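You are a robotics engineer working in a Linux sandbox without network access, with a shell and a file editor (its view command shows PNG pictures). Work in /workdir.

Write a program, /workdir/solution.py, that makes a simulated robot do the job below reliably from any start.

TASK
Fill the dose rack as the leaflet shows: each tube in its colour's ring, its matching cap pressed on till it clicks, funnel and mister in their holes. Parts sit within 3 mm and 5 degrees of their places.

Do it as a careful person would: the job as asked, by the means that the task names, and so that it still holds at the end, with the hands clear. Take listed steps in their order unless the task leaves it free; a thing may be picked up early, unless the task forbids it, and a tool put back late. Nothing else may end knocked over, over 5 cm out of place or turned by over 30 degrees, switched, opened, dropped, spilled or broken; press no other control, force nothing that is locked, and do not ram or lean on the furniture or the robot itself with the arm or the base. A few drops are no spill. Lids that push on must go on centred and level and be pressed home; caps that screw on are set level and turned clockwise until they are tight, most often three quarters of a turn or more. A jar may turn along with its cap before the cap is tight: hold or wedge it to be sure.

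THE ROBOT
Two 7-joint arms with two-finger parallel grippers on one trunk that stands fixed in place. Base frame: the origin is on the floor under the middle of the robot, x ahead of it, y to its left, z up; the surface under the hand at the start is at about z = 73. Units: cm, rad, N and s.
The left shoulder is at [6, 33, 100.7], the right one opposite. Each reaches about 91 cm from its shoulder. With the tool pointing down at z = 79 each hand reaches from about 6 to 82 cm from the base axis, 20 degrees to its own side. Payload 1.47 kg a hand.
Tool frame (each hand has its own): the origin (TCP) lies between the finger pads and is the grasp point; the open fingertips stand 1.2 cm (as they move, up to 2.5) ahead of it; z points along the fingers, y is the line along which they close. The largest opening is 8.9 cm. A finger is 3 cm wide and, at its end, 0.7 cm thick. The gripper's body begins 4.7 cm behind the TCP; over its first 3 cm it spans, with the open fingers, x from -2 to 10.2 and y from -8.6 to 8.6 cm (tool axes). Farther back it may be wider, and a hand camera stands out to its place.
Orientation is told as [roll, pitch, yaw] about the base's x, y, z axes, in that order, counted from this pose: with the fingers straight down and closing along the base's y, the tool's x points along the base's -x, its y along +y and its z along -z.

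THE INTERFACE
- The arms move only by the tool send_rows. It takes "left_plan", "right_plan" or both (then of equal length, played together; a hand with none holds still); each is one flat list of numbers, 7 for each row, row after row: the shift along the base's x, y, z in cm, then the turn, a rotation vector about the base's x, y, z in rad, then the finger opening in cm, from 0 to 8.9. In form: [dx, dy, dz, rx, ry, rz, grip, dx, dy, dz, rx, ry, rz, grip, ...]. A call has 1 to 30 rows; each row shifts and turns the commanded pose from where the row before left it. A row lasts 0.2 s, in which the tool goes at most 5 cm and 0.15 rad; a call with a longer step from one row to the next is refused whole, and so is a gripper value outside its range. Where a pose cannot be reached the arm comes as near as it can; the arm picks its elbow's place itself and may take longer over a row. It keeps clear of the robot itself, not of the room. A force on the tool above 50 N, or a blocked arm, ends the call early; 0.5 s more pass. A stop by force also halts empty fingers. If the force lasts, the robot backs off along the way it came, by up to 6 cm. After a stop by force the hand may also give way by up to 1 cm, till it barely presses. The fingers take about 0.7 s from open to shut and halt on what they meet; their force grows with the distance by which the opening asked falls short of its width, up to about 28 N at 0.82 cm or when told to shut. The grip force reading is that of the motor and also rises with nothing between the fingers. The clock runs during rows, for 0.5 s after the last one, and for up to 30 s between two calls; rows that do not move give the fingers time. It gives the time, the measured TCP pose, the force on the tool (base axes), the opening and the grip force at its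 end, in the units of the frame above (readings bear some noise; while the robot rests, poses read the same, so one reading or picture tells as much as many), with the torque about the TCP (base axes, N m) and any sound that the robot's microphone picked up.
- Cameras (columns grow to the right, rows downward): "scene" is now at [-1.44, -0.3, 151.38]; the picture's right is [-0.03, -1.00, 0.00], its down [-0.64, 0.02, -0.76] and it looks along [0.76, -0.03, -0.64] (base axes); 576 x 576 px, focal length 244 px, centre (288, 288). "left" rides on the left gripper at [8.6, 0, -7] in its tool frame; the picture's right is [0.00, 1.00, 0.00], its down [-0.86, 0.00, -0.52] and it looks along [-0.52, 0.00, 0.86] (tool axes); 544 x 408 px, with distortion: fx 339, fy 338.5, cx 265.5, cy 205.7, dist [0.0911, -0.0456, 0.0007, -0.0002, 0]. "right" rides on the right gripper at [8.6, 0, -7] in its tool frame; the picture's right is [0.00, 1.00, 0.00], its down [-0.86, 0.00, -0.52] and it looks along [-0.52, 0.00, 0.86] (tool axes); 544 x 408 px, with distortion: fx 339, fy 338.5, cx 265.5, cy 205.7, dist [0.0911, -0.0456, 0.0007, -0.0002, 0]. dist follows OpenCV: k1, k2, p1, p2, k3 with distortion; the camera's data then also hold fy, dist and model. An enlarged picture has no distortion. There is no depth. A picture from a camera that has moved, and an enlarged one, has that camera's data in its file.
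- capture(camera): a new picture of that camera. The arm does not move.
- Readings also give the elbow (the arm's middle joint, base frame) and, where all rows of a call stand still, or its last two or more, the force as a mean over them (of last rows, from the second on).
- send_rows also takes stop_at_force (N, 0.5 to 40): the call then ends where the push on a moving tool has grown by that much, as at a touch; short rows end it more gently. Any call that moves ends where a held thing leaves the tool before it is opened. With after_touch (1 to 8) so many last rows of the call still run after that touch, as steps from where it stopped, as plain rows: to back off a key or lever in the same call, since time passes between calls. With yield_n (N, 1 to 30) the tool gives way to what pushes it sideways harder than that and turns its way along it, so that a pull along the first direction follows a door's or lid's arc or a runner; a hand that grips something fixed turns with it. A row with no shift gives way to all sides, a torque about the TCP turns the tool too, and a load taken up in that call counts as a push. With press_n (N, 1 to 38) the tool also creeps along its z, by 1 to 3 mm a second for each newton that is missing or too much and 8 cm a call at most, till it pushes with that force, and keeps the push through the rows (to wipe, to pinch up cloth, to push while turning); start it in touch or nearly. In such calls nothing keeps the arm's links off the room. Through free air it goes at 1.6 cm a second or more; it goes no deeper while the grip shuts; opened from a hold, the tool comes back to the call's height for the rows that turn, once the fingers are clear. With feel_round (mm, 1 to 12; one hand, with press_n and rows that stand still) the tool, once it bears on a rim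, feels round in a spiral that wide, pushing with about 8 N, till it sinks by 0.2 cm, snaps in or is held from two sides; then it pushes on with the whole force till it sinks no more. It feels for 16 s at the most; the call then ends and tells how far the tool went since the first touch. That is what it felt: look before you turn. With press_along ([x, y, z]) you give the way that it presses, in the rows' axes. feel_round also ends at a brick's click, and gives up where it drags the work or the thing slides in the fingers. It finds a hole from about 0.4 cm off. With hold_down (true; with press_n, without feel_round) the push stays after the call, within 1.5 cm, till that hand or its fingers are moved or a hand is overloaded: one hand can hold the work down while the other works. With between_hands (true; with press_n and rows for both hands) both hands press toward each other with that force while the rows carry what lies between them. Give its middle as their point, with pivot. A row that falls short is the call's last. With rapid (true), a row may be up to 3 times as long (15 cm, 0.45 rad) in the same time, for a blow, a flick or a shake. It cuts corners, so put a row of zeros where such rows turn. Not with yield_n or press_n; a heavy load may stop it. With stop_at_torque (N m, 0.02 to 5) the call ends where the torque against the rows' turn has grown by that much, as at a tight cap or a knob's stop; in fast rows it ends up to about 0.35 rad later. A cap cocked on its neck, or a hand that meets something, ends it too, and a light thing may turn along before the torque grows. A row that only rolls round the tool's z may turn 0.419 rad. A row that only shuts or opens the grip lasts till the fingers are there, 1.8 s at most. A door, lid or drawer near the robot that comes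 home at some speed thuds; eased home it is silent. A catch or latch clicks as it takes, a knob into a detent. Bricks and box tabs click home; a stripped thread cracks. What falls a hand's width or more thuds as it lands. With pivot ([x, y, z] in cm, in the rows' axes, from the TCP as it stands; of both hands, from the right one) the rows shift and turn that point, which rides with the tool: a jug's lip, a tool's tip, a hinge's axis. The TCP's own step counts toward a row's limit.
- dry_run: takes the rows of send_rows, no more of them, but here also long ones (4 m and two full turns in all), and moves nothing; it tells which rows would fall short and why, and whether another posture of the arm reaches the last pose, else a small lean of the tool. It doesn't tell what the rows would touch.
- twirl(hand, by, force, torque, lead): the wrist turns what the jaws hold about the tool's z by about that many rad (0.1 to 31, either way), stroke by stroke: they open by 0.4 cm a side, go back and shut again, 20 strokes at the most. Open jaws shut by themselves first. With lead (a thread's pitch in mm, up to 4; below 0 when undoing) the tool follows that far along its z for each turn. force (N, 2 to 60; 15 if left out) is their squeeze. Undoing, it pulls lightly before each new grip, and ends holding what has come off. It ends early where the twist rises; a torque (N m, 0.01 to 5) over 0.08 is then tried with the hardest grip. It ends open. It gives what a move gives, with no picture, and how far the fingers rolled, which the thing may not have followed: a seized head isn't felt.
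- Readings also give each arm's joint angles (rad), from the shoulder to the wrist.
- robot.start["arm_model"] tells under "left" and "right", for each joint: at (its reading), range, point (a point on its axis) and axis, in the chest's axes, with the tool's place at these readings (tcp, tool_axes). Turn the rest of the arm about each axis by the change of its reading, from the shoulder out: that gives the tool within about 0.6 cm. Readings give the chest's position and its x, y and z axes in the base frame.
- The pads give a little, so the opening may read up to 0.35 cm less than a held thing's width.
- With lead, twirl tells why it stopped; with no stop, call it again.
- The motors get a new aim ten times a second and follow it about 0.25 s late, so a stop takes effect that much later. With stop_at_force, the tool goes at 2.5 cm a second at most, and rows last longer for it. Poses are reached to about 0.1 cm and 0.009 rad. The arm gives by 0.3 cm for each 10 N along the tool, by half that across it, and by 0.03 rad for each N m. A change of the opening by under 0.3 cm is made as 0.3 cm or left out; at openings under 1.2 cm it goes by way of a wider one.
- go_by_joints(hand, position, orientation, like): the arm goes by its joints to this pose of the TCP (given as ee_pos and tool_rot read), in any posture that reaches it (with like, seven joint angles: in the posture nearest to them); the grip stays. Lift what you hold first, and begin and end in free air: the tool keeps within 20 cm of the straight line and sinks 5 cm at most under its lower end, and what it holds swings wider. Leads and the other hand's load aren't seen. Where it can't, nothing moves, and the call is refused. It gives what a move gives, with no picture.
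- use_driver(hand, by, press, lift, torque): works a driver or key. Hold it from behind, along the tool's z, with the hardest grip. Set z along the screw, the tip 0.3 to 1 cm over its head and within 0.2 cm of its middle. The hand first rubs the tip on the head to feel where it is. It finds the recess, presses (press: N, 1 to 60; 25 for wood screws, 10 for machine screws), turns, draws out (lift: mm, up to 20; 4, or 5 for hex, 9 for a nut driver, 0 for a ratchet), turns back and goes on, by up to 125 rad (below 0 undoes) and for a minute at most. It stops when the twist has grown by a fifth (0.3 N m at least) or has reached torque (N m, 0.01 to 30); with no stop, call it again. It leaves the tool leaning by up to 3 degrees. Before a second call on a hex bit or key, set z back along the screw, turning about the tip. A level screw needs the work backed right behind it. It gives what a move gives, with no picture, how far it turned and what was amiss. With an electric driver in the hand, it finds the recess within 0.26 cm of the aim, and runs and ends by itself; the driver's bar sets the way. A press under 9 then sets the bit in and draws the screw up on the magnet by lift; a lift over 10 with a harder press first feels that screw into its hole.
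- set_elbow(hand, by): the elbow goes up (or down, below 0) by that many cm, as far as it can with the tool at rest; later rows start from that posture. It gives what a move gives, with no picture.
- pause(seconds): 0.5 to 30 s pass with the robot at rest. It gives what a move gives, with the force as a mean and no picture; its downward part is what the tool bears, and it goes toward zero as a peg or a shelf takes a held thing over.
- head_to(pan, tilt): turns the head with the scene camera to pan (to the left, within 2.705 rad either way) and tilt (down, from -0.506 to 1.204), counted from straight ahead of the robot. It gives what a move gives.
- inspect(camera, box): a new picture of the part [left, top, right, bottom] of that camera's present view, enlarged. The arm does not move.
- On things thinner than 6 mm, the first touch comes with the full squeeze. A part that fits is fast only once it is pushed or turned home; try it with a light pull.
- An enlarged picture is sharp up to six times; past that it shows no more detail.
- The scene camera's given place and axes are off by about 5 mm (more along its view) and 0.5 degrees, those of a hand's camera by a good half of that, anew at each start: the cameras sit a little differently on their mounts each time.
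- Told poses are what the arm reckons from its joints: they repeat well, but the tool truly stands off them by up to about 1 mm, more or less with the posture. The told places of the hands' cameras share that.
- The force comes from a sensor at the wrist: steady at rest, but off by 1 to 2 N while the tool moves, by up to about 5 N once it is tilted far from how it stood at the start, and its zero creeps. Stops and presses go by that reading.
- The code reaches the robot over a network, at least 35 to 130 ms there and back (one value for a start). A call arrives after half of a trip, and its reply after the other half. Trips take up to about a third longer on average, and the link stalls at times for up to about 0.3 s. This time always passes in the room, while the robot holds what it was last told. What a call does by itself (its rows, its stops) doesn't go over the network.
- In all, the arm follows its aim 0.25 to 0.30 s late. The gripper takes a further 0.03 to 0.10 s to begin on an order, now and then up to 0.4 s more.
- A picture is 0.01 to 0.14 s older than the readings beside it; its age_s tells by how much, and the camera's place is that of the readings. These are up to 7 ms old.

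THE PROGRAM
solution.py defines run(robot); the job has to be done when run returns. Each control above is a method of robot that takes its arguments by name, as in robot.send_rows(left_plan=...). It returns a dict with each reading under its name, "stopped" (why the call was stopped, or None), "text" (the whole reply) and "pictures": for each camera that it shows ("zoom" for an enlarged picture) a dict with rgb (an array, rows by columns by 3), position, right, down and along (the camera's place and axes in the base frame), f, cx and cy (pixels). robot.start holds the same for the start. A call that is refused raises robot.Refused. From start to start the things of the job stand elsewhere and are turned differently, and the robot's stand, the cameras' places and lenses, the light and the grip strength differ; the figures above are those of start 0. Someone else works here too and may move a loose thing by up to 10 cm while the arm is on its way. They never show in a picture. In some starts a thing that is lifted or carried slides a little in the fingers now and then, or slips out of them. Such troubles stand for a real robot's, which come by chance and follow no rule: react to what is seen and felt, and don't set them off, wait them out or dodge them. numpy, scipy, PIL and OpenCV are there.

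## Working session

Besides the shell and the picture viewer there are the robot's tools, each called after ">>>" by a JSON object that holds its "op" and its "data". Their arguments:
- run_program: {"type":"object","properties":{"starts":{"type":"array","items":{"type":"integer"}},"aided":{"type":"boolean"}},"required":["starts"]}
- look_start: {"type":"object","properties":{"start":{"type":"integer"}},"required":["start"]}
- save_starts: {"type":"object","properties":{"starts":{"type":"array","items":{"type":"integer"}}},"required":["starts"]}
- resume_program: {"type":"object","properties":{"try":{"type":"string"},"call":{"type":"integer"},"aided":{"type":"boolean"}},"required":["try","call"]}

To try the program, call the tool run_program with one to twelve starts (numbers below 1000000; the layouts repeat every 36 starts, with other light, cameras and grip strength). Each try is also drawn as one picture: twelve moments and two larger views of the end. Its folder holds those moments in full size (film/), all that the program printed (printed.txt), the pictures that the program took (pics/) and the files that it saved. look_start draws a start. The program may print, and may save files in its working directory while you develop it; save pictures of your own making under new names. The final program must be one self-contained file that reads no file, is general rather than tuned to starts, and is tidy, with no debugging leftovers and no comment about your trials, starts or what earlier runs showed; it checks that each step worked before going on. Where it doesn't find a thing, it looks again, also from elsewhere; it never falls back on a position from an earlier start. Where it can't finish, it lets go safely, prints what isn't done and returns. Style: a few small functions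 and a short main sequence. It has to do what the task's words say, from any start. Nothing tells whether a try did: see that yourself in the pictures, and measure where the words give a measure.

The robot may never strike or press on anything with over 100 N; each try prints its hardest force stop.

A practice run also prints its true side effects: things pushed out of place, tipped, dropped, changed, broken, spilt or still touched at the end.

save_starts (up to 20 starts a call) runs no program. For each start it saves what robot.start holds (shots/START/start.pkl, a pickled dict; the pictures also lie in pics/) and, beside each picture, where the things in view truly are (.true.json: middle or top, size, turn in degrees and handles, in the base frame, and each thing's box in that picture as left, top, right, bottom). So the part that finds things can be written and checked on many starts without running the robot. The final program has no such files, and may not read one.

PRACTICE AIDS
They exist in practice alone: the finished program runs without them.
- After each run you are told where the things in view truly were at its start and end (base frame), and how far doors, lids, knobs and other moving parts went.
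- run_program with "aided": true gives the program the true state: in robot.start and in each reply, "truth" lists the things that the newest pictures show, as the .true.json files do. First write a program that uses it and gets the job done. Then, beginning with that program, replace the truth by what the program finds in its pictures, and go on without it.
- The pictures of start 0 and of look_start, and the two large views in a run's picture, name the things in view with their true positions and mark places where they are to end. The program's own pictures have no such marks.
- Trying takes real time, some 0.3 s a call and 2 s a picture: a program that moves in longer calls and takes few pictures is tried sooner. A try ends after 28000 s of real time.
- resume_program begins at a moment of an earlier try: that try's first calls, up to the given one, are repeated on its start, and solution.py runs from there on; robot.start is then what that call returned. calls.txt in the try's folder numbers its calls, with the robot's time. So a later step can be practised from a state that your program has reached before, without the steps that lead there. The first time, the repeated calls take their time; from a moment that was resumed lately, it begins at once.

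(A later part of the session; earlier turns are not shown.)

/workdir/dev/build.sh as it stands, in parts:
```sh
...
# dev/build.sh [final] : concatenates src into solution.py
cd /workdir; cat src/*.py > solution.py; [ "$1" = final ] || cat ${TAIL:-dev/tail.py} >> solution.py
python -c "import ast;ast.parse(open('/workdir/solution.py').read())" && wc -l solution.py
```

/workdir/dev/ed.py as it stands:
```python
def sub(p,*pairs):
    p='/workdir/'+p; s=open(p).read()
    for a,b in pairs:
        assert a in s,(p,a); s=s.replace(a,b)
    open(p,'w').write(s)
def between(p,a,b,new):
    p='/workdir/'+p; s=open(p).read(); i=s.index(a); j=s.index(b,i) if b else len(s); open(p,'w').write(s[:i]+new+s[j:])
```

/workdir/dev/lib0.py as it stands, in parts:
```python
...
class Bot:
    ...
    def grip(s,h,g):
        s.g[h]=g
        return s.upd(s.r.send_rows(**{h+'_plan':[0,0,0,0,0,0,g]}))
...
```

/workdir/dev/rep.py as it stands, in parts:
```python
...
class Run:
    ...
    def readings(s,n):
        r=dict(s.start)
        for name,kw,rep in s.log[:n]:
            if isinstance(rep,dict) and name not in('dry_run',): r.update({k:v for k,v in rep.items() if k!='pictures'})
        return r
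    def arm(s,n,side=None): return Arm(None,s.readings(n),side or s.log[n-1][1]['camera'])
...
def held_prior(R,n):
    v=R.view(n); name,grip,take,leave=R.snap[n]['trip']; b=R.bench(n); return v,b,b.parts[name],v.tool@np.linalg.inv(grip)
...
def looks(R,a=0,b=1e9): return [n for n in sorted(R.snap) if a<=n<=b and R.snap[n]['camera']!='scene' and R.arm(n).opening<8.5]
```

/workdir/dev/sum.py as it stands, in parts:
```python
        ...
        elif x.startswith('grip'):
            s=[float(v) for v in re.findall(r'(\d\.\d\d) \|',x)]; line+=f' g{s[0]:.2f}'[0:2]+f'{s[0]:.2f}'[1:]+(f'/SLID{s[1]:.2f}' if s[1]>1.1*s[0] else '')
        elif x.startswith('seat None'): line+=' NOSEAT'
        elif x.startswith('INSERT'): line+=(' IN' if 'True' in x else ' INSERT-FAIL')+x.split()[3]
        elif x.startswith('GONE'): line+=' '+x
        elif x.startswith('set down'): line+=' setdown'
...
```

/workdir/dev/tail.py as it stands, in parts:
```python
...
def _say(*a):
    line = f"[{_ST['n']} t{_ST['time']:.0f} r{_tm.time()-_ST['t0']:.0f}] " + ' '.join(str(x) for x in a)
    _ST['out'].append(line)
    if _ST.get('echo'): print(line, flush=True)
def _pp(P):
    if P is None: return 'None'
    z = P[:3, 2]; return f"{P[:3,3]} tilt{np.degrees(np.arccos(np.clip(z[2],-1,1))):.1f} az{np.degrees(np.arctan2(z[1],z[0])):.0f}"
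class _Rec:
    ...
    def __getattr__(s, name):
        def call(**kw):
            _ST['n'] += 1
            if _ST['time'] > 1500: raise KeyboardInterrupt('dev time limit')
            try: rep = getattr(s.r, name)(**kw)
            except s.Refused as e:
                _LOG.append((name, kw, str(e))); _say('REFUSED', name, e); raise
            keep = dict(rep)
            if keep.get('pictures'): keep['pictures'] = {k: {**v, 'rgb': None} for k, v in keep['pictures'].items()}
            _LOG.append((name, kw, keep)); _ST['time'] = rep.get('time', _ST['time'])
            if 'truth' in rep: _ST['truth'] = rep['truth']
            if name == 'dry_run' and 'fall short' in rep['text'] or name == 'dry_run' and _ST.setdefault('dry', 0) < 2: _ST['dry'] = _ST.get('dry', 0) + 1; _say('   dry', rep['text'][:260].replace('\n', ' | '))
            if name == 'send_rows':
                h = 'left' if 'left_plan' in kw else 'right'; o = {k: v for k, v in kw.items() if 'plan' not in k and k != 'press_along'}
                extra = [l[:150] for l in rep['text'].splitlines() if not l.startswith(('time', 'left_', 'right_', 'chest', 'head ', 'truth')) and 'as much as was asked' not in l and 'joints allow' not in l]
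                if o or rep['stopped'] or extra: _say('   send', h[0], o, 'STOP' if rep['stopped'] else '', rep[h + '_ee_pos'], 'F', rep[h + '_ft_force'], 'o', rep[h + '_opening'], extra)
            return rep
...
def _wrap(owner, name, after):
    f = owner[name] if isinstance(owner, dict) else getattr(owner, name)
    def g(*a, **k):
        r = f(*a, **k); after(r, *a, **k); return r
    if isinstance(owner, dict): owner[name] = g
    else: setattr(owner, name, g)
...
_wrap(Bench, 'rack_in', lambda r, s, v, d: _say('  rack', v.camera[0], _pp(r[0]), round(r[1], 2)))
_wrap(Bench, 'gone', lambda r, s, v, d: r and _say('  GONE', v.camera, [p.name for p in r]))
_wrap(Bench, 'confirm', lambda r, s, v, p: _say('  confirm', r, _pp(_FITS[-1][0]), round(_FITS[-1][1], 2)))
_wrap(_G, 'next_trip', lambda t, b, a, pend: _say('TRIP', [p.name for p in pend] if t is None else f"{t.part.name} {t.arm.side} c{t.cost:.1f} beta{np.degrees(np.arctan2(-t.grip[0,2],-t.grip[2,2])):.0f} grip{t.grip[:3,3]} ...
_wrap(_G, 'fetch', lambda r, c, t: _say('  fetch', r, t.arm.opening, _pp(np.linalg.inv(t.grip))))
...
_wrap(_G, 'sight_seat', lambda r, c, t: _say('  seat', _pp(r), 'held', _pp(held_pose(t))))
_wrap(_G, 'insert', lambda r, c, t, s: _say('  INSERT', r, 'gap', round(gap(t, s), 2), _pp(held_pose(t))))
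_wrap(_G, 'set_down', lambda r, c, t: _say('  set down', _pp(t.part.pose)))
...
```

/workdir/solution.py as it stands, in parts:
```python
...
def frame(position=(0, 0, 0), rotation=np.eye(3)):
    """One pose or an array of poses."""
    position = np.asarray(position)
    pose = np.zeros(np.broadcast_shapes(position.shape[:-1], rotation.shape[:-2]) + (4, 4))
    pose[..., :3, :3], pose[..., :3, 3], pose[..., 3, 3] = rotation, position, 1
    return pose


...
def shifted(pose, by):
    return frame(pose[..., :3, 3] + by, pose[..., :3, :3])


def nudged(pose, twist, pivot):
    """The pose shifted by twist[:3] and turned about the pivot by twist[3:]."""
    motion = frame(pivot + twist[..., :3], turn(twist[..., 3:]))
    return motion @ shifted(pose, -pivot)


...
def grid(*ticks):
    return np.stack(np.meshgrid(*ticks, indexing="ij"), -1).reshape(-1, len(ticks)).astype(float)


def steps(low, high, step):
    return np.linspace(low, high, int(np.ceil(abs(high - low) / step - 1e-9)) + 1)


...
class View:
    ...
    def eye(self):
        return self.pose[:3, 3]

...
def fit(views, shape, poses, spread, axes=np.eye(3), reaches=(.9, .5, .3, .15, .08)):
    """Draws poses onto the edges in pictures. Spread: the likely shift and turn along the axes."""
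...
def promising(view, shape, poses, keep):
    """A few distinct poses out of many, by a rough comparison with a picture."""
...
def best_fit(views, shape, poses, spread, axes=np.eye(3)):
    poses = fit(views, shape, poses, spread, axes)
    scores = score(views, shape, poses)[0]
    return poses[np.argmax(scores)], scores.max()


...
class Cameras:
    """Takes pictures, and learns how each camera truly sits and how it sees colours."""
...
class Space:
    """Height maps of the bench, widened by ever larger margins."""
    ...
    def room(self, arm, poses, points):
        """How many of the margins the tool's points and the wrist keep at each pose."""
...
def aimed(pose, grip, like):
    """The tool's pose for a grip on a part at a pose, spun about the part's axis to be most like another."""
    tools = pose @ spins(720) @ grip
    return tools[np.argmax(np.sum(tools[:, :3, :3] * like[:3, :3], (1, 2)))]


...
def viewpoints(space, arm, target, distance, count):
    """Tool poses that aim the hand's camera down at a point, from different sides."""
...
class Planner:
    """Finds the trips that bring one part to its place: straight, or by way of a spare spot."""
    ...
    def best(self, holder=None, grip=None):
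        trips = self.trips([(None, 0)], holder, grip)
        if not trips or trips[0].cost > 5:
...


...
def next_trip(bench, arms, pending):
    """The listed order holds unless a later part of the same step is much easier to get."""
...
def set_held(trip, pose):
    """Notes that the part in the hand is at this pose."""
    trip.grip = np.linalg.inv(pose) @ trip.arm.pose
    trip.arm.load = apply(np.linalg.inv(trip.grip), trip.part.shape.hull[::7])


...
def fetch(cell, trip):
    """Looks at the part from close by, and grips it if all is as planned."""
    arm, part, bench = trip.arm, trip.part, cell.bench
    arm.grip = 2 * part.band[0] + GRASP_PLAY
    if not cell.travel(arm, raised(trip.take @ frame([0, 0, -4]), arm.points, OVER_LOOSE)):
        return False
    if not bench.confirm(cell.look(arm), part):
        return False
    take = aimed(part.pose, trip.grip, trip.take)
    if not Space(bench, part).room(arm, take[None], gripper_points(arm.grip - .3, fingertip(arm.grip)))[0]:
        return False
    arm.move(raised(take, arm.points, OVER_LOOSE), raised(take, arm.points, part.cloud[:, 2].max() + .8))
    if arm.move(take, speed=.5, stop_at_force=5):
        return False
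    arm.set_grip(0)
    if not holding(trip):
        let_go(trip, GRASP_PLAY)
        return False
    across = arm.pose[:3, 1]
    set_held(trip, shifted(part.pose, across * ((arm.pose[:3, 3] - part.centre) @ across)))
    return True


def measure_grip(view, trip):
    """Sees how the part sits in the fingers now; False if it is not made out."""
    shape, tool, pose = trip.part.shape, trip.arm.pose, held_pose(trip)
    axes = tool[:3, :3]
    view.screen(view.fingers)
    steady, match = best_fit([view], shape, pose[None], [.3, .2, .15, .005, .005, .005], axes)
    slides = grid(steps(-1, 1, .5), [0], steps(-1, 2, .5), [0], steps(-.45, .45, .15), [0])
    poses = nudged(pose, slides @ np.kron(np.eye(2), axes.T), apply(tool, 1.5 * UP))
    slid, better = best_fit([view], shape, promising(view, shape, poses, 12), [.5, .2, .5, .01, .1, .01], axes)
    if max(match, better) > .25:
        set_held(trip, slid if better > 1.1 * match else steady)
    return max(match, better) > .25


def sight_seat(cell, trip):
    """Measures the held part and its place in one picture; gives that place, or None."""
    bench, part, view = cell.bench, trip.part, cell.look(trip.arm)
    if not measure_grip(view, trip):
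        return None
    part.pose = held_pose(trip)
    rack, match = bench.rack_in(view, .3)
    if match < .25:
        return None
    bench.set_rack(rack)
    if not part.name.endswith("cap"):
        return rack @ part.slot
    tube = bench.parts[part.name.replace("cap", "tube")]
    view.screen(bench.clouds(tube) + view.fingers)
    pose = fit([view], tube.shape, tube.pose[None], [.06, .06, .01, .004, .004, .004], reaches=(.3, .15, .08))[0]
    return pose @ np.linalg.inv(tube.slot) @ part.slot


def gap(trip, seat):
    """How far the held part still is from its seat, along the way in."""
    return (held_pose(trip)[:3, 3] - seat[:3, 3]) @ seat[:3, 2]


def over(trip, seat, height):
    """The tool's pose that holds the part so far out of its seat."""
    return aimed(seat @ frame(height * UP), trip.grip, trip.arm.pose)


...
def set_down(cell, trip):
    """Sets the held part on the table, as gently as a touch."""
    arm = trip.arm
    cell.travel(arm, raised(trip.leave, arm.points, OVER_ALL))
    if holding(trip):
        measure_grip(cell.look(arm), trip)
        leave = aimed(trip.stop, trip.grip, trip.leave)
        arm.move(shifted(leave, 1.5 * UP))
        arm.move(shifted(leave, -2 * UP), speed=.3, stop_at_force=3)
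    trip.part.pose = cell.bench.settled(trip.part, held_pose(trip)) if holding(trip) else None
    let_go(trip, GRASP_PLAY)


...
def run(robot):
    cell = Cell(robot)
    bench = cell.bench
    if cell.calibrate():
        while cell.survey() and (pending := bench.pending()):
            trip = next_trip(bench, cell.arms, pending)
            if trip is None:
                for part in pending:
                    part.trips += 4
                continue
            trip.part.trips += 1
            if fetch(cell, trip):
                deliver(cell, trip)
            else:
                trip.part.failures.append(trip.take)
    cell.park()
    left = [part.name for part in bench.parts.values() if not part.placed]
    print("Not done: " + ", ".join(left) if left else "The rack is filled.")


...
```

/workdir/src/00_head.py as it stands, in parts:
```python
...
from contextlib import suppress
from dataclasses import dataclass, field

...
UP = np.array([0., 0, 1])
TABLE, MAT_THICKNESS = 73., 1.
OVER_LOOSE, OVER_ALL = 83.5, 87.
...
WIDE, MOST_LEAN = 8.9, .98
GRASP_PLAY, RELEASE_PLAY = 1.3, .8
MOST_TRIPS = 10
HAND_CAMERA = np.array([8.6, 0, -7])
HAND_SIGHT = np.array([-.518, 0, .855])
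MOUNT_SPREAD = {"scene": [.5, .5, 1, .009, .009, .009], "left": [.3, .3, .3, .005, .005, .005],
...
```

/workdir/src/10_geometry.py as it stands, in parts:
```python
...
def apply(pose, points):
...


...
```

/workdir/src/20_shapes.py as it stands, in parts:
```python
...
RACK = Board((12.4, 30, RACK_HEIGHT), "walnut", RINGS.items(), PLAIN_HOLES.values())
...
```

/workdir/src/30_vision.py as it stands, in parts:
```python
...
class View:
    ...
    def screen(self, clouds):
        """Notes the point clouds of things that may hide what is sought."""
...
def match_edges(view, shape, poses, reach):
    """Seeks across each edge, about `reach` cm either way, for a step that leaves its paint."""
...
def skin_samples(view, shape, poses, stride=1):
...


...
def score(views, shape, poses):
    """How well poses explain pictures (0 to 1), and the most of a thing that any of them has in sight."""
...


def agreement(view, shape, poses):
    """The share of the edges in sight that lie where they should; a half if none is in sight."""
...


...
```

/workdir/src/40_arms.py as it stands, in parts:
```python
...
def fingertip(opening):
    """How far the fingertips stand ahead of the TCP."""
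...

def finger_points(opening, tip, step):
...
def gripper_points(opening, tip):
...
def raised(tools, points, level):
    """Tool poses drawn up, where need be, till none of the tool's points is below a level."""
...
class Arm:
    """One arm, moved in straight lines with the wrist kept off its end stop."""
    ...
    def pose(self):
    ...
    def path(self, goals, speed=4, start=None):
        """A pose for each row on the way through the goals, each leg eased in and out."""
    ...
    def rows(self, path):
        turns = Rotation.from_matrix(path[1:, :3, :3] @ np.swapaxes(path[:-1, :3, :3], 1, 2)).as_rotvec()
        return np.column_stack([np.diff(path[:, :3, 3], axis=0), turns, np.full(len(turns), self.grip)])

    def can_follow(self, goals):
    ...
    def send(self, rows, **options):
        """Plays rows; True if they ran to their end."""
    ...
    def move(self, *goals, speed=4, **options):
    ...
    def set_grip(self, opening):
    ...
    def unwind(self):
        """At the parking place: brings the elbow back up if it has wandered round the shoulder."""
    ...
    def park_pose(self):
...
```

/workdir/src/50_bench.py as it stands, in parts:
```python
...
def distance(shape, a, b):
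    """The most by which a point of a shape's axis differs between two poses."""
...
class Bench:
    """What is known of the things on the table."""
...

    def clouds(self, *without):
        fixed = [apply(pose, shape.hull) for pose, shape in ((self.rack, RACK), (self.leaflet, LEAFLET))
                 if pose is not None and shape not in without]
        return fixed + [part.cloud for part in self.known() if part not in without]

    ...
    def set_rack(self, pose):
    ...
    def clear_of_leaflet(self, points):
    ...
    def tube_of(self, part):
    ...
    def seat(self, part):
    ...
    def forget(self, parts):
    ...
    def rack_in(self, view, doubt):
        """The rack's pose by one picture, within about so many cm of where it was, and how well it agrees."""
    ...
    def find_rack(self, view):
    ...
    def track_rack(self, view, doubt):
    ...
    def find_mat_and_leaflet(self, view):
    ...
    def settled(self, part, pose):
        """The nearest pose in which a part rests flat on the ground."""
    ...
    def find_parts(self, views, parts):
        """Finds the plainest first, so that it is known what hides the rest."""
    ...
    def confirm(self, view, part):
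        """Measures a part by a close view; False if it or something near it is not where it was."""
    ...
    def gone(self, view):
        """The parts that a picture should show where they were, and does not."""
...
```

```bash
cd /workdir; cat > /tmp/b.py <<'EOF'
exec(open('/workdir/dev/rep.py').read())
for nm in sys.argv[1:]:
    R=Run(nm); last=None; out=[]
    for n in looks(R,0,900):
        v,b,p,P=held_prior(R,n); a=R.arm(n)
        if abs(a.opening-2*p.band[0])>.4 or np.linalg.norm((P[:3,3]-b.seat(p)[:3,3])[:2])>1.5: continue
        if sum(o.startswith(p.name) for o in out)>3: continue
        p.pose=P; rack,share=b.rack_in(v,.3); f=match_edges(v,RACK,rack[None],.08)
        s=f'{p.name} {n} h{P[2,3]-b.seat(p)[2,3]:.1f} r{share:.2f}/{f.seen.sum()} d{np.linalg.norm((rack@p.slot-b.seat(p))[:3,3]):.2f}'
        t=b.tube_of(p)
        if t is not None and t.pose is not None:
            v.screen(b.clouds(t)+v.fingers); pose=fit([v],t.shape,(rack@t.slot)[None],[.06,.06,.01,.004,.004,.004],reaches=(.3,.15,.08))
            f=match_edges(v,t.shape,pose,.08); m,si=score([v],t.shape,pose); sk=skin_samples(v,t.shape,pose)
            s+=f' t{agreement(v,t.shape,pose)[0]:.2f}/{f.seen.sum()} sc{m[0]:.2f} sight{si[0]:.2f} d{np.linalg.norm(apply(pose[0],8.4*UP)-apply(rack@t.slot,8.4*UP)):.2f}'
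        out.append(s)
    print(nm); print('\n'.join(out))
EOF
(timeout 500 python /tmp/b.py 010_start10 > /tmp/a10.txt 2>&1 &) ; timeout 500 python /tmp/b.py 010_start3; sleep 5; cat /tmp/a10.txt
```

```text
010_start3
white tube 60 h11.7 r0.92/195 d0.08
white tube 63 h2.8 r0.92/166 d0.03
orange tube 78 h11.7 r0.90/261 d0.10
orange tube 81 h2.8 r0.91/210 d0.04
purple tube 96 h11.7 r0.88/284 d0.10
purple tube 99 h2.8 r0.91/236 d0.07
green tube 114 h11.7 r0.90/144 d0.05
green tube 117 h2.7 r0.89/126 d0.07
white cap 132 h4.0 r0.78/160 d0.24 t0.80/78 sc0.81 sight0.78 d0.08
white cap 135 h1.3 r0.82/159 d0.04 t0.83/58 sc0.84 sight0.57 d0.09
orange cap 152 h4.0 r0.80/148 d0.14 t0.70/77 sc0.74 sight0.76 d0.03
orange cap 155 h1.3 r0.81/127 d0.08 t0.68/60 sc0.70 sight0.58 d0.05
purple cap 185 h4.0 r0.91/140 d0.10 t0.70/75 sc0.71 sight0.51 d0.23
purple cap 188 h1.2 r0.88/102 d0.02 t0.62/55 sc0.55 sight0.30 d0.22
purple cap 191 h3.9 r0.91/148 d0.14 t0.75/73 sc0.77 sight0.41 d0.23
purple cap 194 h1.3 r0.90/107 d0.05 t0.71/53 sc0.53 sight0.25 d0.22
green cap 212 h4.0 r0.83/59 d0.29 t0.64/57 sc0.16 sight0.08 d0.11
green cap 219 h4.0 r0.81/50 d0.28 t0.70/53 sc0.13 sight0.06 d0.12
green cap 226 h4.0 r0.65/39 d0.25 t0.75/64 sc0.47 sight0.19 d0.09
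green cap 233 h3.9 r0.66/35 d0.25 t0.73/63 sc0.40 sight0.17 d0.08
pink tube 407 h11.7 r0.86/291 d0.08
pink tube 410 h2.8 r0.83/239 d0.02
blue tube 425 h11.8 r0.81/107 d0.23
blue tube 432 h11.7 r0.83/129 d0.23
blue tube 435 h2.8 r0.84/63 d0.04
blue tube 438 h11.8 r0.80/103 d0.02
yellow tube 569 h11.6 r0.84/132 d0.12
yellow tube 572 h2.8 r0.83/154 d0.08
red tube 595 h11.7 r0.85/82 d0.18
red tube 602 h11.7 r0.82/81 d0.17
red tube 609 h11.6 r0.85/79 d0.18
red tube 616 h11.8 r0.84/81 d0.18
010_start10
white tube 45 h11.6 r0.90/212 d0.04
white tube 48 h2.8 r0.89/193 d0.05
orange tube 116 h11.6 r0.93/111 d0.05
orange tube 119 h2.8 r0.94/239 d0.07
purple tube 135 h11.5 r0.96/187 d0.07
purple tube 138 h2.8 r0.95/166 d0.04
white cap 451 h3.8 r0.93/264 d0.06 t0.83/77 sc0.87 sight0.76 d0.10
white cap 454 h1.2 r0.91/259 d0.03 t0.87/56 sc0.90 sight0.56 d0.09
orange cap 480 h3.8 r0.94/331 d0.12 t0.79/78 sc0.85 sight0.78 d0.01
orange cap 483 h1.3 r0.93/312 d0.02 t0.86/55 sc0.87 sight0.56 d0.02
purple cap 523 h3.9 r0.92/169 d0.08 t0.66/76 sc0.64 sight0.74 d0.06
purple cap 526 h1.3 r0.93/165 d0.02 t0.79/48 sc0.68 sight0.48 d0.06
pink tube 554 h11.6 r0.89/304 d0.06
pink tube 557 h2.8 r0.86/176 d0.03
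blue tube 580 h11.6 r0.89/137 d0.02
blue tube 583 h2.9 r0.85/58 d0.02
blue tube 586 h11.6 r0.89/150 d0.03
blue tube 589 h2.8 r0.85/69 d0.02
yellow tube 610 h11.7 r0.92/171 d0.03
yellow tube 613 h2.8 r0.93/98 d0.03
red tube 636 h11.6 r0.93/115 d0.03
red tube 639 h2.9 r0.91/84 d0.02
red tube 642 h11.6 r0.93/112 d0.03
red tube 645 h2.8 r0.91/80 d0.03
```

```bash
cd /workdir; cat > src/70_cell.py <<'EOF'
# ---------------------------------------------------------------- getting about and looking

class Cell:
    """The robot at its bench: it gets about, and keeps what is known of the bench up to date."""

    def __init__(self, robot):
        self.robot, self.readings = robot, dict(robot.start)
        self.arms = [Arm(robot, self.readings, side) for side in ("left", "right")]
        self.cameras, self.bench, self.scene = Cameras(robot), Bench(), None

    def travel(self, arm, goal):
        """Goes up, across over whatever may stand on the table, and down; True if it got there."""
        points = arm.points
        start, end = raised(np.array([arm.pose, goal]), points, OVER_ALL)
        for limit in (99, 72, 66, 60):
            inner = [shifted(pose, [min(limit - pose[0, 3], 0), 0, 0]) for pose in (start, end)]
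            across = raised(arm.path([*inner, end], start=start), points, OVER_ALL)
            if self.bench.leaflet is None or self.bench.clear_of_leaflet(apply(across, points)):
                break
        return arm.send(arm.rows(np.concatenate([arm.path([start]), across[1:], arm.path([goal], start=end)[1:]])))

    def park(self):
        for arm in self.arms:
            for _ in range(3):
                if np.linalg.norm(arm.pose[:3, 3] - arm.park_pose()[:3, 3]) < 2:
                    arm.unwind()
                    break
                self.travel(arm, arm.park_pose())

    def look(self, arm, shade=.4):
        view = self.cameras.look(arm.side, self.scene)
        view.shade = shade
        view.fingers = [apply(arm.pose, finger_points(arm.opening, fingertip(arm.opening), .25))]
        return view

    def look_round(self, targets, distance, count):
        """So many views of each of a hand's targets, for one hand after the other."""
        views = []
        for arm, points in zip(self.arms, targets):
            arm.grip = WIDE
            for point in points:
                for pose in viewpoints(Space(self.bench), arm, point, distance, count):
                    if arm.can_follow([pose]) and self.travel(arm, pose):
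                        views.append(self.look(arm, .75))
            self.park()
        return views

    def find_furnishings(self):
        """Finds the rack, the mat and the leaflet; the head turns a little for each new try."""
        for pan in (0, .15, -.15):
            self.readings.update(self.robot.head_to(pan=pan, tilt=.87))
            self.scene = self.cameras.look("scene")
            if self.bench.find_rack(self.scene) and self.bench.find_mat_and_leaflet(self.scene):
                return True
        return False

    def calibrate(self):
        """Shows the rack to all cameras till they agree on where it is."""
        for _ in range(3):
            self.park()
            if not self.find_furnishings():
                return False
            views = [*self.look_round([[self.bench.rack[:3, 3]]] * 2, 26, 3), self.scene]
            rack, misfit = self.cameras.calibrate(views, [self.bench.rack_in(view, 1)[0] for view in views])
            if misfit < 1:
                self.bench.set_rack(rack)
                return self.bench.find_mat_and_leaflet(self.scene)
            self.cameras.mounts = dict.fromkeys(self.cameras.mounts, np.eye(4))
        return False

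    def survey(self):
        """Checks that everything is still where it was, and seeks what is not, ever more widely."""
        bench = self.bench
        self.park()
        self.scene = self.cameras.look("scene")
        if not (bench.track_rack(self.scene, .5) or self.find_furnishings()):
            return False
        bench.forget(bench.gone(self.scene))
        for earlier, spots in enumerate(SEARCH_SPOTS):
            sought = [part for part in bench.parts.values() if part.pose is None and part.searches <= earlier]
            if sought:
                targets = [[np.array([bench.mat[0, 3] + x, y * arm.sign, TABLE]) for x, y in spots]
                           for arm in self.arms]
                bench.find_parts([self.scene, *self.look_round(targets, 42, 1)], sought)
        return True


EOF
cat > src/80_trips.py <<'EOF'
# ---------------------------------------------------------------- handling

def holding(trip):
    return trip.arm.grip == 0 and abs(trip.arm.opening - 2 * trip.part.band[0]) < .4


def set_held(trip, pose):
    """Notes that the part in the hand is at this pose."""
    trip.grip = np.linalg.inv(pose) @ trip.arm.pose
    trip.arm.load = apply(np.linalg.inv(trip.grip), trip.part.shape.hull[::7])


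def held_pose(trip):
    return trip.arm.pose @ np.linalg.inv(trip.grip)


def let_go(trip, play):
    trip.arm.set_grip(min(max(trip.arm.opening, 2 * trip.part.band[0]) + play, WIDE))
    trip.arm.load = np.empty((0, 3))


def descend(arm, goal, level, force):
    """Goes over the goal at this level, then gently down to it; False if it touched something first."""
    return (arm.move(raised(goal, arm.points, level), speed=2)
            and arm.move(goal, speed=.5, stop_at_force=force))


def fetch(cell, trip):
    """Looks at the part from close by, and grips it if all is as planned."""
    arm, part, bench = trip.arm, trip.part, cell.bench
    width = 2 * part.band[0]
    arm.grip = width + GRASP_PLAY
    lookout = raised(trip.take @ frame([0, 0, -4]), arm.points, OVER_LOOSE)
    if not (cell.travel(arm, lookout) and bench.confirm(cell.look(arm), part)):
        return False
    takes = shifted(aimed(part.pose, trip.grip, trip.take), np.outer([0, .15, .3, .45], UP))
    takes = takes[Space(bench, part).room(arm, takes, gripper_points(arm.grip - .3, fingertip(width))) > 0]
    if not (len(takes) and descend(arm, takes[0], OVER_LOOSE, 5)):
        return False
    arm.set_grip(0)
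    if not holding(trip):
        let_go(trip, GRASP_PLAY)
        return False
    across = arm.pose[:3, 1]
    set_held(trip, shifted(part.pose, across * ((arm.pose[:3, 3] - part.centre) @ across)))
    return True


def measure_grip(view, trip):
    """Sees how the part sits in the fingers now; False if it is not made out."""
    shape, tool, pose = trip.part.shape, trip.arm.pose, held_pose(trip)
    axes = tool[:3, :3]
    view.screen([])
    steady, match = best_fit([view], shape, pose[None], [.3, .2, .15, .005, .01, .005], axes)
    slides = grid(steps(-1, 1, .5), [0], steps(-1, 2, .5), [0], steps(-.45, .45, .15), [0])
    poses = nudged(pose, slides @ np.kron(np.eye(2), axes.T), apply(tool, 1.5 * UP))
    slid, better = best_fit([view], shape, promising(view, shape, poses, 12), [.5, .2, .5, .01, .1, .01], axes)
    pose, match = (slid, better) if better > match + .03 + .08 * distance(shape, steady, slid) else (steady, match)
    if match > .25:
        set_held(trip, pose)
    return match > .25


def sight_seat(cell, trip):
    """Measures the held part and its place in one picture; gives that place, or None."""
    bench, part, view = cell.bench, trip.part, cell.look(trip.arm)
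    if not measure_grip(view, trip):
        return None
    part.pose = held_pose(trip)
    rack, share = bench.rack_in(view, .3)
    if share < .4:
        return None
    tube = bench.tube_of(part)
    if tube is None:
        return rack @ part.slot
    view.screen(bench.clouds(tube) + view.fingers)
    poses = fit([view], tube.shape, (rack @ tube.slot)[None], [.06, .06, .01, .004, .004, .004], reaches=(.3, .15, .08))
    if agreement(view, tube.shape, poses)[0] < .3:
        return bench.forget([tube])
    return poses[0] @ np.linalg.inv(tube.slot) @ part.slot


def gap(trip, seat):
    """How far the held part still is from its seat, along the way in."""
    return (held_pose(trip)[:3, 3] - seat[:3, 3]) @ seat[:3, 2]


def over(trip, seat, height):
    """The tool's pose that holds the part so far out of its seat."""
    return aimed(seat @ frame(height * UP), trip.grip, trip.leave)


def as_planned(trip, seat):
    """Whether the gripper will be where room for it was found, when the part is seated."""
    points = trip.arm.points[trip.arm.points[:, 2] > -11]
    return np.linalg.norm(apply(over(trip, seat, 0), points) - apply(trip.leave, points), axis=1).max() < 1


def press(trip, seat, force, **options):
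    rows = np.tile([0, 0, 0, 0, 0, 0, trip.arm.grip], (8, 1))
    trip.arm.send(rows, press_n=force, press_along=(-seat[:3, 2]).tolist(), **options)


def push_in(trip, seat):
    """Lowers the held part into its seat by feel, and presses a cap till it clicks; True if it is home."""
    arm, part = trip.arm, trip.part
    arm.sounds = ""
    arm.move(over(trip, seat, part.sunk + .3), over(trip, seat, -.9), speed=.3, stop_at_force=4)
    if holding(trip) and abs(gap(trip, seat) - part.sunk) < .4:
        press(trip, seat, 8, feel_round=4)
    if holding(trip) and .3 < gap(trip, seat) < part.sunk - .3:
        press(trip, seat, 10)
    for force in (16, 27, 38):
        if not (holding(trip) and abs(gap(trip, seat)) < .45):
            break
        if not part.is_cap:
            return True
        press(trip, seat, force)
        if "snap" in arm.sounds:
            return True
    return "snap" in arm.sounds


def insert(cell, trip):
    """Brings the held part to its place, measuring from above and again from close by; True if it is home."""
    arm, part = trip.arm, trip.part
    if not cell.travel(arm, raised(trip.leave, arm.points, OVER_ALL)):
        return False
    seat = sight_seat(cell, trip)
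    if seat is None or not as_planned(trip, seat) or not descend(arm, over(trip, seat, part.sunk + .6), OVER_ALL, 4):
        return False
    seat = sight_seat(cell, trip)
    if seat is None or not as_planned(trip, seat):
        return False
    if push_in(trip, seat):
        return True
    arm.move(shifted(arm.pose, (part.sunk + 1 - gap(trip, seat)) * seat[:3, 2]), speed=.5)
    return False


def set_down(cell, trip):
    """Sets the held part on the table, as gently as a touch."""
    arm = trip.arm
    for _ in range(2):
        if holding(trip) and cell.travel(arm, raised(trip.leave, arm.points, OVER_ALL)):
            measure_grip(cell.look(arm), trip)
            break
    leave = aimed(trip.stop, trip.grip, trip.leave)
    if holding(trip) and descend(arm, shifted(leave, .6 * UP), OVER_ALL, 3):
        arm.move(shifted(leave, -2 * UP), speed=.25, stop_at_force=3)
    trip.part.pose = cell.bench.settled(trip.part, held_pose(trip)) if holding(trip) else None
    let_go(trip, GRASP_PLAY)


def deliver(cell, trip):
    """Takes the held part where the trip leads; plans anew if that fails, and last puts it back."""
    arm, part, bench = trip.arm, trip.part, cell.bench
    planned, back = trip, replace(trip, leave=trip.take, stop=part.pose)
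    for attempts_left in (2, 1, 0):
        if trip.stop is not None:
            break
        if insert(cell, trip):
            part.placed, part.pose = True, bench.seat(part)
            let_go(trip, RELEASE_PLAY)
            return True
        back.grip, takes = trip.grip, [(arm, trip.grip[None], np.zeros(1), arm.pose[None])]
        trip = holding(trip) and attempts_left and Planner(bench, cell.arms, part).best(takes) or back
    set_down(cell, trip)
    return trip is planned


def work(cell):
    """Makes trips for as long as there is one to make."""
    while cell.survey() and (trip := next_trip(cell.bench, cell.arms)):
        trip.part.trips += 1
        if not (fetch(cell, trip) and deliver(cell, trip)):
            trip.part.failures.append(trip.take)


def run(robot):
    cell = Cell(robot)
    bench = cell.bench
    if cell.calibrate():
        work(cell)
        if bench.left_over():
            bench.forget(bench.left_over())
            work(cell)
    cell.park()
    names = [part.name for part in bench.left_over()]
    print("Not done: " + ", ".join(names) if names else "The rack is filled.")
EOF
python - <<'EOF'
exec(open('/workdir/dev/ed.py').read())
sub('src/00_head.py',("import dataclass, field","import dataclass, field, replace"),("MOST_TRIPS = 10\n","MOST_TRIPS = 10\nSEARCH_SPOTS = [[(3, 24)], [(-25, 18), (-3, 50), (12, 28), (0, 4)]]\n"))
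sub('src/50_bench.py',("    def clouds(self, *without):","    def left_over(self):\n        return [part for part in self.parts.values() if not part.placed]\n\n    def clouds(self, *without):"))
sub('src/40_arms.py',("""        turns = Rotation.from_matrix(path[1:, :3, :3]""","""        if len(path) < 2:
            return np.empty((0, 7))
        turns = Rotation.from_matrix(path[1:, :3, :3]"""))
sub('dev/tail.py',
("_wrap(Bench, 'gone', lambda r, s, v, d:","_wrap(Bench, 'gone', lambda r, s, v:"),
("_wrap(Bench, 'confirm', lambda r, s, v, p: _say('  confirm', r, _pp(_FITS[-1][0]), round(_FITS[-1][1], 2)))","_wrap(Bench, 'refit', lambda r, *a: _ST.update(refit=r))\n_wrap(Bench, 'confirm', lambda r, s, v, p: _say('  confirm', r, _pp(_ST['refit'][0]), round(_ST['refit'][1], 2)))"),
("lambda t, b, a, pend: _say('TRIP', [p.name for p in pend] if t is None","lambda t, b, a: _say('TRIP', ('none', [p.name for p in b.left_over()]) if t is None"),
("_wrap(_G, 'insert', lambda r, c, t, s: _say('  INSERT', r, 'gap', round(gap(t, s), 2), _pp(held_pose(t))))","_wrap(_G, 'push_in', lambda r, t, s: _say('  INSERT', r, 'gap', round(gap(t, s), 2), _pp(held_pose(t))))\n_wrap(_G, 'as_planned', lambda r, t, s: r or _say('  STRAYED'))\n_wrap(_G, 'descend', lambda r, *a: r or _say('  TOUCHED'))\n_wrap(Cell, 'travel', lambda r, *a: r or _say('  TRAVELFAIL'))"),
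("and 'joints allow' not in l]","and 'joints allow' not in l and 'stops so far' not in l]"),
("            if name == 'send_rows':","            if name == 'go_by_joints': _say('   UNWIND', kw['hand'], rep[kw['hand'] + '_joint angles'])\n            if name == 'send_rows':"),
("if _ST['time'] > 1500","if _ST['time'] > 1700"),
)
sub('dev/sum.py',("        elif x.startswith('GONE')","        elif x.startswith(('STRAYED','TOUCHED','TRAVELFAIL','UNWIND')): line+=' '+x.split()[0]+'@'+n\n        elif x.startswith('find '): line+=' f' if float(x.split()[-1])>.55 else ' f('+' '.join(x.split()[1:3])+' '+x.split()[-1]+')'\n        elif x.startswith('GONE')"),("if s[1]>1.1*s[0]","if s[1]>s[0]+.05"))
EOF
ls src; dev/build.sh; python -m pyflakes solution.py 2>&1 | head; grep -h "out of reach" runs/010*/log.txt | head -5; grep -h "stopped in" runs/010*/log.txt | sed 's/.*\[.\(stopped\)/\1/' | cut -c1-200 | sed 's/[0-9.]\+/N/g' | sort | uniq -c
```

```text
00_head.py
10_geometry.py
20_shapes.py
30_vision.py
35_parts.py
40_arms.py
45_cameras.py
50_bench.py
60_plan.py
70_cell.py
80_trips.py
1594 solution.py
python3.13: No module named pyflakes
[152 t285 r365]    send l {}  [47.75, -10.81, 95.46] F [-0.1, -0.5, -0.7] o 3.52 ['left hand out of reach, approached as far as the arm can: row 23 (row 23: joint 1 at its end (1 is at the shoulder); short by 1.0 cm and 0.035 rad)']
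[154 t286 r368]    send l {}  [47.62, -11.03, 95.17] F [0.2, -0.4, -0.4] o 3.52 ['left hand out of reach, approached as far as the arm can: row 1 (row 1: joint 1 at its end (1 is at the shoulder); short by 1.3 cm and 0.0 rad)']
[155 t287 r370]    send l {'stop_at_force': 4}  [47.47, -11.4, 94.76] F [0.0, -0.5, -0.6] o 3.52 ['left hand out of reach, approached as far as the arm can: row 3 (row 3: joint 1 at its end (1 is at the shoulder); short by 0.7 cm and 0.0 rad)']
[157 t288 r373]    send l {}  [47.28, -11.68, 94.31] F [0.2, -0.4, -0.3] o 3.52 ['left hand out of reach, approached as far as the arm can: row 1 (row 1: joint 1 at its end (1 is at the shoulder); short by 1.2 cm and 0.0 rad)']
[158 t289 r375]    send l {'stop_at_force': 4}  [47.07, -11.98, 93.83] F [0.2, -0.2, -0.4] o 3.52 ['left hand out of reach, approached as far as the arm can: row 4 (row 4: joint 1 at its end (1 is at the shoulder); short by 0.4 cm and 0.0 rad)']
      1 [N tN rN]    send l {'press_n': N, 'feel_round': N} STOP [N, N, N] F [-N, N, N] o N ['the left tool went since the first touch: [-N, -N, -N]', 'stopped in row N (left 
      1 [N tN rN]    send l {} STOP [N, N, N] F [N, -N, N] o N ['heard: thud', 'stopped in row N (left hand): the held thing left the tool; the commanded pose is now the measured 
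      1 [N tN rN]    send l {} STOP [N, N, N] F [N, -N, N] o N ['heard: thud', 'stopped in row N (left hand): the held thing left the tool; the commanded pose is now the measured o
      1 [N tN rN]    send r {'press_n': N} STOP [N, -N, N] F [-N, N, -N] o N ['stops so far: N, the hardest at N N', 'stopped in row N (right hand): the force on the tool passed 
      1 [N tN rN]    send r {} STOP [N, -N, N] F [N, N, N] o N ['heard: thud', 'stopped in row N (right hand): the held thing left the tool; the commanded pose is now the measured o
      2 stopped in row N (right hand): the held thing left the tool; the commanded pose is now the measured one']
```

>>> {"op": "run_program", "data": {"starts": [3,6]}}

```text
start 3: the program ran to its end; ended at 657 s after 363 calls; force stops 0; side effects: none; picture: runs/011_start3/film.png
truly, at the start (base frame, cm): walnut dose rack middle [56.5, -2.5, 75.7], turned -90.0 degrees; red dose tube middle [62.9, -30.2, 78.2], turned 102.0 degrees; yellow dose tube middle [73.9, -0.9, 78.2], turned 179.0 degrees; blue dose tube middle [61.4, -22.8, 78.2], turned -159.0 degrees; pink dose tube middle [72.6, 4.3, 78.2], turned -83.0 degrees; green dose tube middle [66.4, 39.2, 78.2], turned 173.0 degrees; purple dose tube middle [75.2, -21.8, 78.2], turned -178.0 degrees; orange dose tube middle [71.4, -15.1, 78.2], turned 106.0 degrees; white dose tube middle [69.6, 26.5, 78.2], turned 150.0 degrees; bean funnel middle [70.9, -39.3, 76.8], turned 162.0 degrees; bean mister middle [61.5, 43.9, 76.8], turned 109.0 degrees; red tube cap middle [47.1, 36.2, 75.0], turned 1.0 degrees; yellow tube cap middle [50.4, -39.3, 75.0], turned 153.0 degrees; blue tube cap middle [55.8, 34.8, 75.0], turned -8.0 degrees; pink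 tube cap middle [48.7, -30.4, 75.0], turned -128.0 degrees; green tube cap middle [41.5, -37.8, 74.0], turned 146.0 degrees
truly, at the end (base frame, cm): walnut dose rack middle [56.5, -2.5, 75.7], turned -90.0 degrees; red dose tube middle [53.6, 9.1, 79.5], turned 164.0 degrees; yellow dose tube middle [53.6, 3.4, 79.5], turned 42.0 degrees; blue dose tube middle [53.6, -2.4, 79.5], turned -134.0 degrees; pink dose tube middle [53.6, -8.0, 79.5], turned -65.0 degrees; green dose tube middle [59.6, 9.2, 79.5], turned 98.0 degrees; purple dose tube middle [59.6, 3.4, 79.5], turned -72.0 degrees; orange dose tube middle [59.6, -2.1, 79.5], turned -24.0 degrees; white dose tube middle [59.6, -8.0, 79.5], turned 120.0 degrees; bean funnel middle [59.5, -14.1, 78.1], turned 1.0 degrees; bean mister middle [53.3, -14.2, 79.1], turned -52.0 degrees; red tube cap middle [53.6, 9.1, 84.0], turned 51.0 degrees; yellow tube cap middle [53.6, 3.4, 84.0], turned -154.0 degrees; blue tube cap middle [53.6, -2.4, 84.0], turned -155.0 degrees; pink tube cap middle [53.6, -8.0, 84.0], turned -52.0 degrees; green tube cap middle [59.6, 9.2, 84.0], turned 72.0 degrees
The rack is filled.

start 6: the program ran to its end; ended at 815 s after 438 calls; force stops 0; side effects: none; picture: runs/011_start6/film.png
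truly, at the start (base frame, cm): walnut dose rack middle [55.8, 6.8, 75.7], turned -85.0 degrees; red dose tube middle [69.7, -19.9, 78.2], turned -33.0 degrees; yellow dose tube middle [71.9, 6.6, 78.2], turned -76.0 degrees; blue dose tube middle [66.2, -26.1, 78.2], turned -138.0 degrees; pink dose tube middle [78.4, 7.4, 78.2], turned 139.0 degrees; green dose tube middle [70.6, 49.7, 74.8], turned -178.0 degrees; purple dose tube middle [77.8, -23.2, 78.2], turned -143.0 degrees; orange dose tube middle [75.2, -9.1, 78.2], turned -84.0 degrees; white dose tube middle [71.9, 34.2, 78.2], turned -17.0 degrees; bean funnel middle [74.8, -44.0, 75.1], turned -177.0 degrees; bean mister middle [77.9, 30.7, 77.8], turned 18.0 degrees; red tube cap middle [53.5, 41.5, 75.0], turned 127.0 degrees; yellow tube cap middle [47.8, -26.4, 74.0], turned 108.0 degrees; blue tube cap middle [46.8, 37.5, 74.0], turned -61.0 degrees; pink tube cap middle [57.2, -30.3, 75.0], turned 57.0 degrees; green tube cap middle [51.5, -20.1, 75.0], turned -155.0 degrees
truly, at the end (base frame, cm): walnut dose rack middle [55.8, 6.8, 75.7], turned -85.0 degrees; red dose tube middle [51.7, 18.0, 79.5], turned 34.0 degrees; yellow dose tube middle [52.3, 12.4, 79.5], turned 4.0 degrees; blue dose tube middle [52.9, 6.6, 79.5], turned 169.0 degrees; pink dose tube middle [53.5, 1.0, 79.5], turned 166.0 degrees; green dose tube middle [57.8, 18.6, 79.5], turned 20.0 degrees; purple dose tube middle [58.4, 12.9, 79.5], turned -81.0 degrees; orange dose tube middle [58.9, 7.3, 79.5], turned 145.0 degrees; white dose tube middle [59.4, 1.6, 79.5], turned -63.0 degrees; bean funnel middle [59.8, -4.6, 78.1], turned 44.0 degrees; bean mister middle [53.8, -5.0, 79.1], turned 79.0 degrees; red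 tube cap middle [51.7, 18.0, 84.0], turned 142.0 degrees; yellow tube cap middle [52.3, 12.4, 84.0], turned 53.0 degrees; blue tube cap middle [52.9, 6.6, 84.0], turned -175.0 degrees; pink tube cap middle [53.5, 1.0, 84.0], turned 58.0 degrees; green tube cap middle [57.8, 18.6, 84.0], turned -56.0 degrees
The rack is filled.
```

```bash
cd /workdir; python dev/sum.py 011 | cut -c1-220
```

```text
== 011_start3
 UNWIND@3 cal [56.6  -2.49 77.31] tilt0.2 az-115 misfit 0.91  UNWIND@39 f f f f f(purple tube 0.53) f f f f f f f f f f f f f f(purple tube 0.53)
40 t67 white tube left c0.2 beta-0 [69.6 26.5 73.9]: c0.93 g.73 g.67 IN0.03
57 t112 orange tube right c0.2 beta10 [ 71.4 -15.1 73.8]: c0.89 g.72 g.69 IN-0.02
74 t146 purple tube right c0.2 beta10 [ 75.2 -21.7 73.9]: c0.77 g.79 g.77 IN0.04
91 t179 green tube left c0.0 beta-0 [66.3 39.2 73.8]: c0.76 g.72 g.68 IN0.01
108 t208 white cap right c3.0 beta-0 [ 50.3 -23.8 73.6]: c0.95 g.79 g.77 p16 p27 <snap> IN-0.1
127 t238 orange cap right c2.5 beta-0 [40.6 14.3 72.9]: c0.92 g.67 g.71 p16 <snap> IN-0.06
145 t268 purple cap left c4.0 beta-10 [42.6 27.9 72.9]: c0.85 g.80 g.78 p16 p27 <snap> IN-0.22
164 t301 green cap right c4.2 beta-10 [ 41.7 -37.9 72.5]: c0.85 g.64/SLID0.72 g.71 p16 p27 <snap> IN-0.12
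184 t334 pink tube left c0.6 beta10 [72.5 4.3 73.9 ]: c0.88 g.80 g.81 IN0.04
201 t365 blue tube right c0.8 beta-0 [ 61.5 -22.8 73.8]: c0.78 g.77 g.74 IN0.06
218 t395 yellow tube right c1.9 beta-20 [73.7 -0.8 73.9]: c0.86 g.74 g.66 IN-0.02
236 t433 red tube right c0.8 beta-0 [ 63.0 -30.2 73.6]: c0.69 g.63 g.63 IN0.07
253 t463 pink cap right c3.1 beta-0 [ 48.6 -30.3 74.0]: c0.84 g.72 g.74 p16 p27 <snap> IN-0.02
272 t493 blue cap left c2.9 beta-0 [55.8 34.8 73.8]: c0.85 g.66 g.68 p16 p27 <snap> IN-0.15
291 t526 yellow cap right c3.1 beta-0 [ 50.6 -39.4 73.6] tilt1.1 az4: c0.84 g.79 g.78 p16 p27 <snap> IN0.01
310 t557 red cap left c3.4 beta-10 [47.1 36.2 73.9]: c0.89 g.84 g.79 p16 p27 <snap> IN-0.09
329 t588 mister left c0.9 beta-0 [61.5 43.9 72.9]: c0.82 g.33 g.35/SLID0.48 IN-0.05
346 t621 funnel right c0.5 beta-20 [ 71.1 -39.3 73.7]: c0.79 g.85 g.89 IN0.01
363 t657 ('none', []):
end 363 657 809
== 011_start6
 UNWIND@2 UNWIND@4 UNWIND@29 cal [55.83  6.82 77.58] tilt0.1 az133 misfit 0.31  f f f f f f f f f(pink tube 0.52) f f f f f f f f f f
41 t69 white tube left c0.1 beta-0 [71.8 34.3 74.0]: c0.94 g.69 g.67 IN0.04
58 t112 orange tube right c0.7 beta10 [75.2 -9.0 74.0]: c0.93 STOP@64(the held thing left the tool; the commanded pose is now the ) TRAVELFAIL@64 setdown f
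78 t146 orange tube right c7.2 beta90 [75.0 -7.3 75.7] tilt90.2 az92 stop [32.9 3.6 74.7] tilt90.0 az-60: c0.83 g.89 setdown UNWIND@91
95 t189 orange tube right c3.8 beta-40 [32.8 3.6 74.7] tilt90.0 az-60: c0.76 g.61 g.58 IN-0.04 UNWIND@110
114 t230 purple tube right c0.5 beta10 [ 77.8 -23.0 74.0]: c0.82 g.78 g.73 IN-0.04
131 t261 green tube left c5.1 beta-50 [70.7 45.6 74.7] tilt89.9 az92: c0.78 g.51 g.56 IN-0.02
149 t299 white cap left c5.3 beta10 [ 49.1 -33.7 73.7] tilt24.5 az-179: c0.98 TRAVELFAIL@155 dry! TRAVELFAIL@157 TRAVELFAIL@158 TOUCHED@159 <thud> setdown GONE scene ['white cap'] f
173 t345 white cap right c2.5 beta-0 [ 61.8 -62.5 73. ]: c0.95 g.77 g.74 p16 p27 <snap> IN-0.16
192 t381 orange cap left c2.5 beta-0 [61.4 39.7 73.9]: c0.9 g.14 NOSEAT g.50 g.53 p16 p27 <snap> IN-0.1
215 t415 purple cap left c3.5 beta-10 [44.4 30.1 72.9]: c0.89 g.30 g.29/SLID0.37 p16 <snap> IN-0.07
233 t442 green cap left c3.0 beta10 [ 51.5 -20.0 74.0]: c0.77 g.83 g.82 p16 <snap> IN-0.08
251 t474 pink tube left c1.5 beta-30 [78.5 7.4 73.9]: c0.51 g.60 g.60 IN0.01 UNWIND@266
270 t511 blue tube right c0.8 beta-0 [ 66.2 -26.0 74.0]: c0.81 g.69 g.62 IN0.01 UNWIND@284
288 t542 yellow tube left c1.0 beta10 [71.9 6.6 74.0]: c0.94 g.85 g.77 IN0.03
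305 t573 red tube right c0.9 beta10 [ 69.7 -19.8 74.0]: c0.85 g.79 g.76 IN0.06
322 t606 pink cap right c2.5 beta-0 [ 57.2 -30.2 74.0]: c0.82 g.72 g.72 p16 <snap> IN-0.06
340 t635 blue cap left c3.3 beta-10 [46.8 37.5 72.9]: c0.86 g.72 g.75 p16 p27 <snap> IN-0.09 UNWIND@356
360 t670 yellow cap right c3.5 beta-10 [ 47.9 -26.3 73. ]: c0.96 g.60 g.56 p16 p27 <snap> IN-0.42
380 t705 red cap left c2.6 beta-0 [53.4 41.5 73.9]: c0.95 g.14 NOSEAT g.79 g.81 p16 <snap> IN-0.39
401 t738 mister left c1.2 beta10 [77.9 30.8 74.0]: c0.74 g.61 g.59 IN-0.13 UNWIND@415
419 t772 funnel right c3.2 beta-40 [ 75.1 -41.1 74.2] tilt72.5 az-93: c0.78 g.84 g.85 IN-0.0 UNWIND@435
438 t815 ('none', []):
end 438 815 958
```

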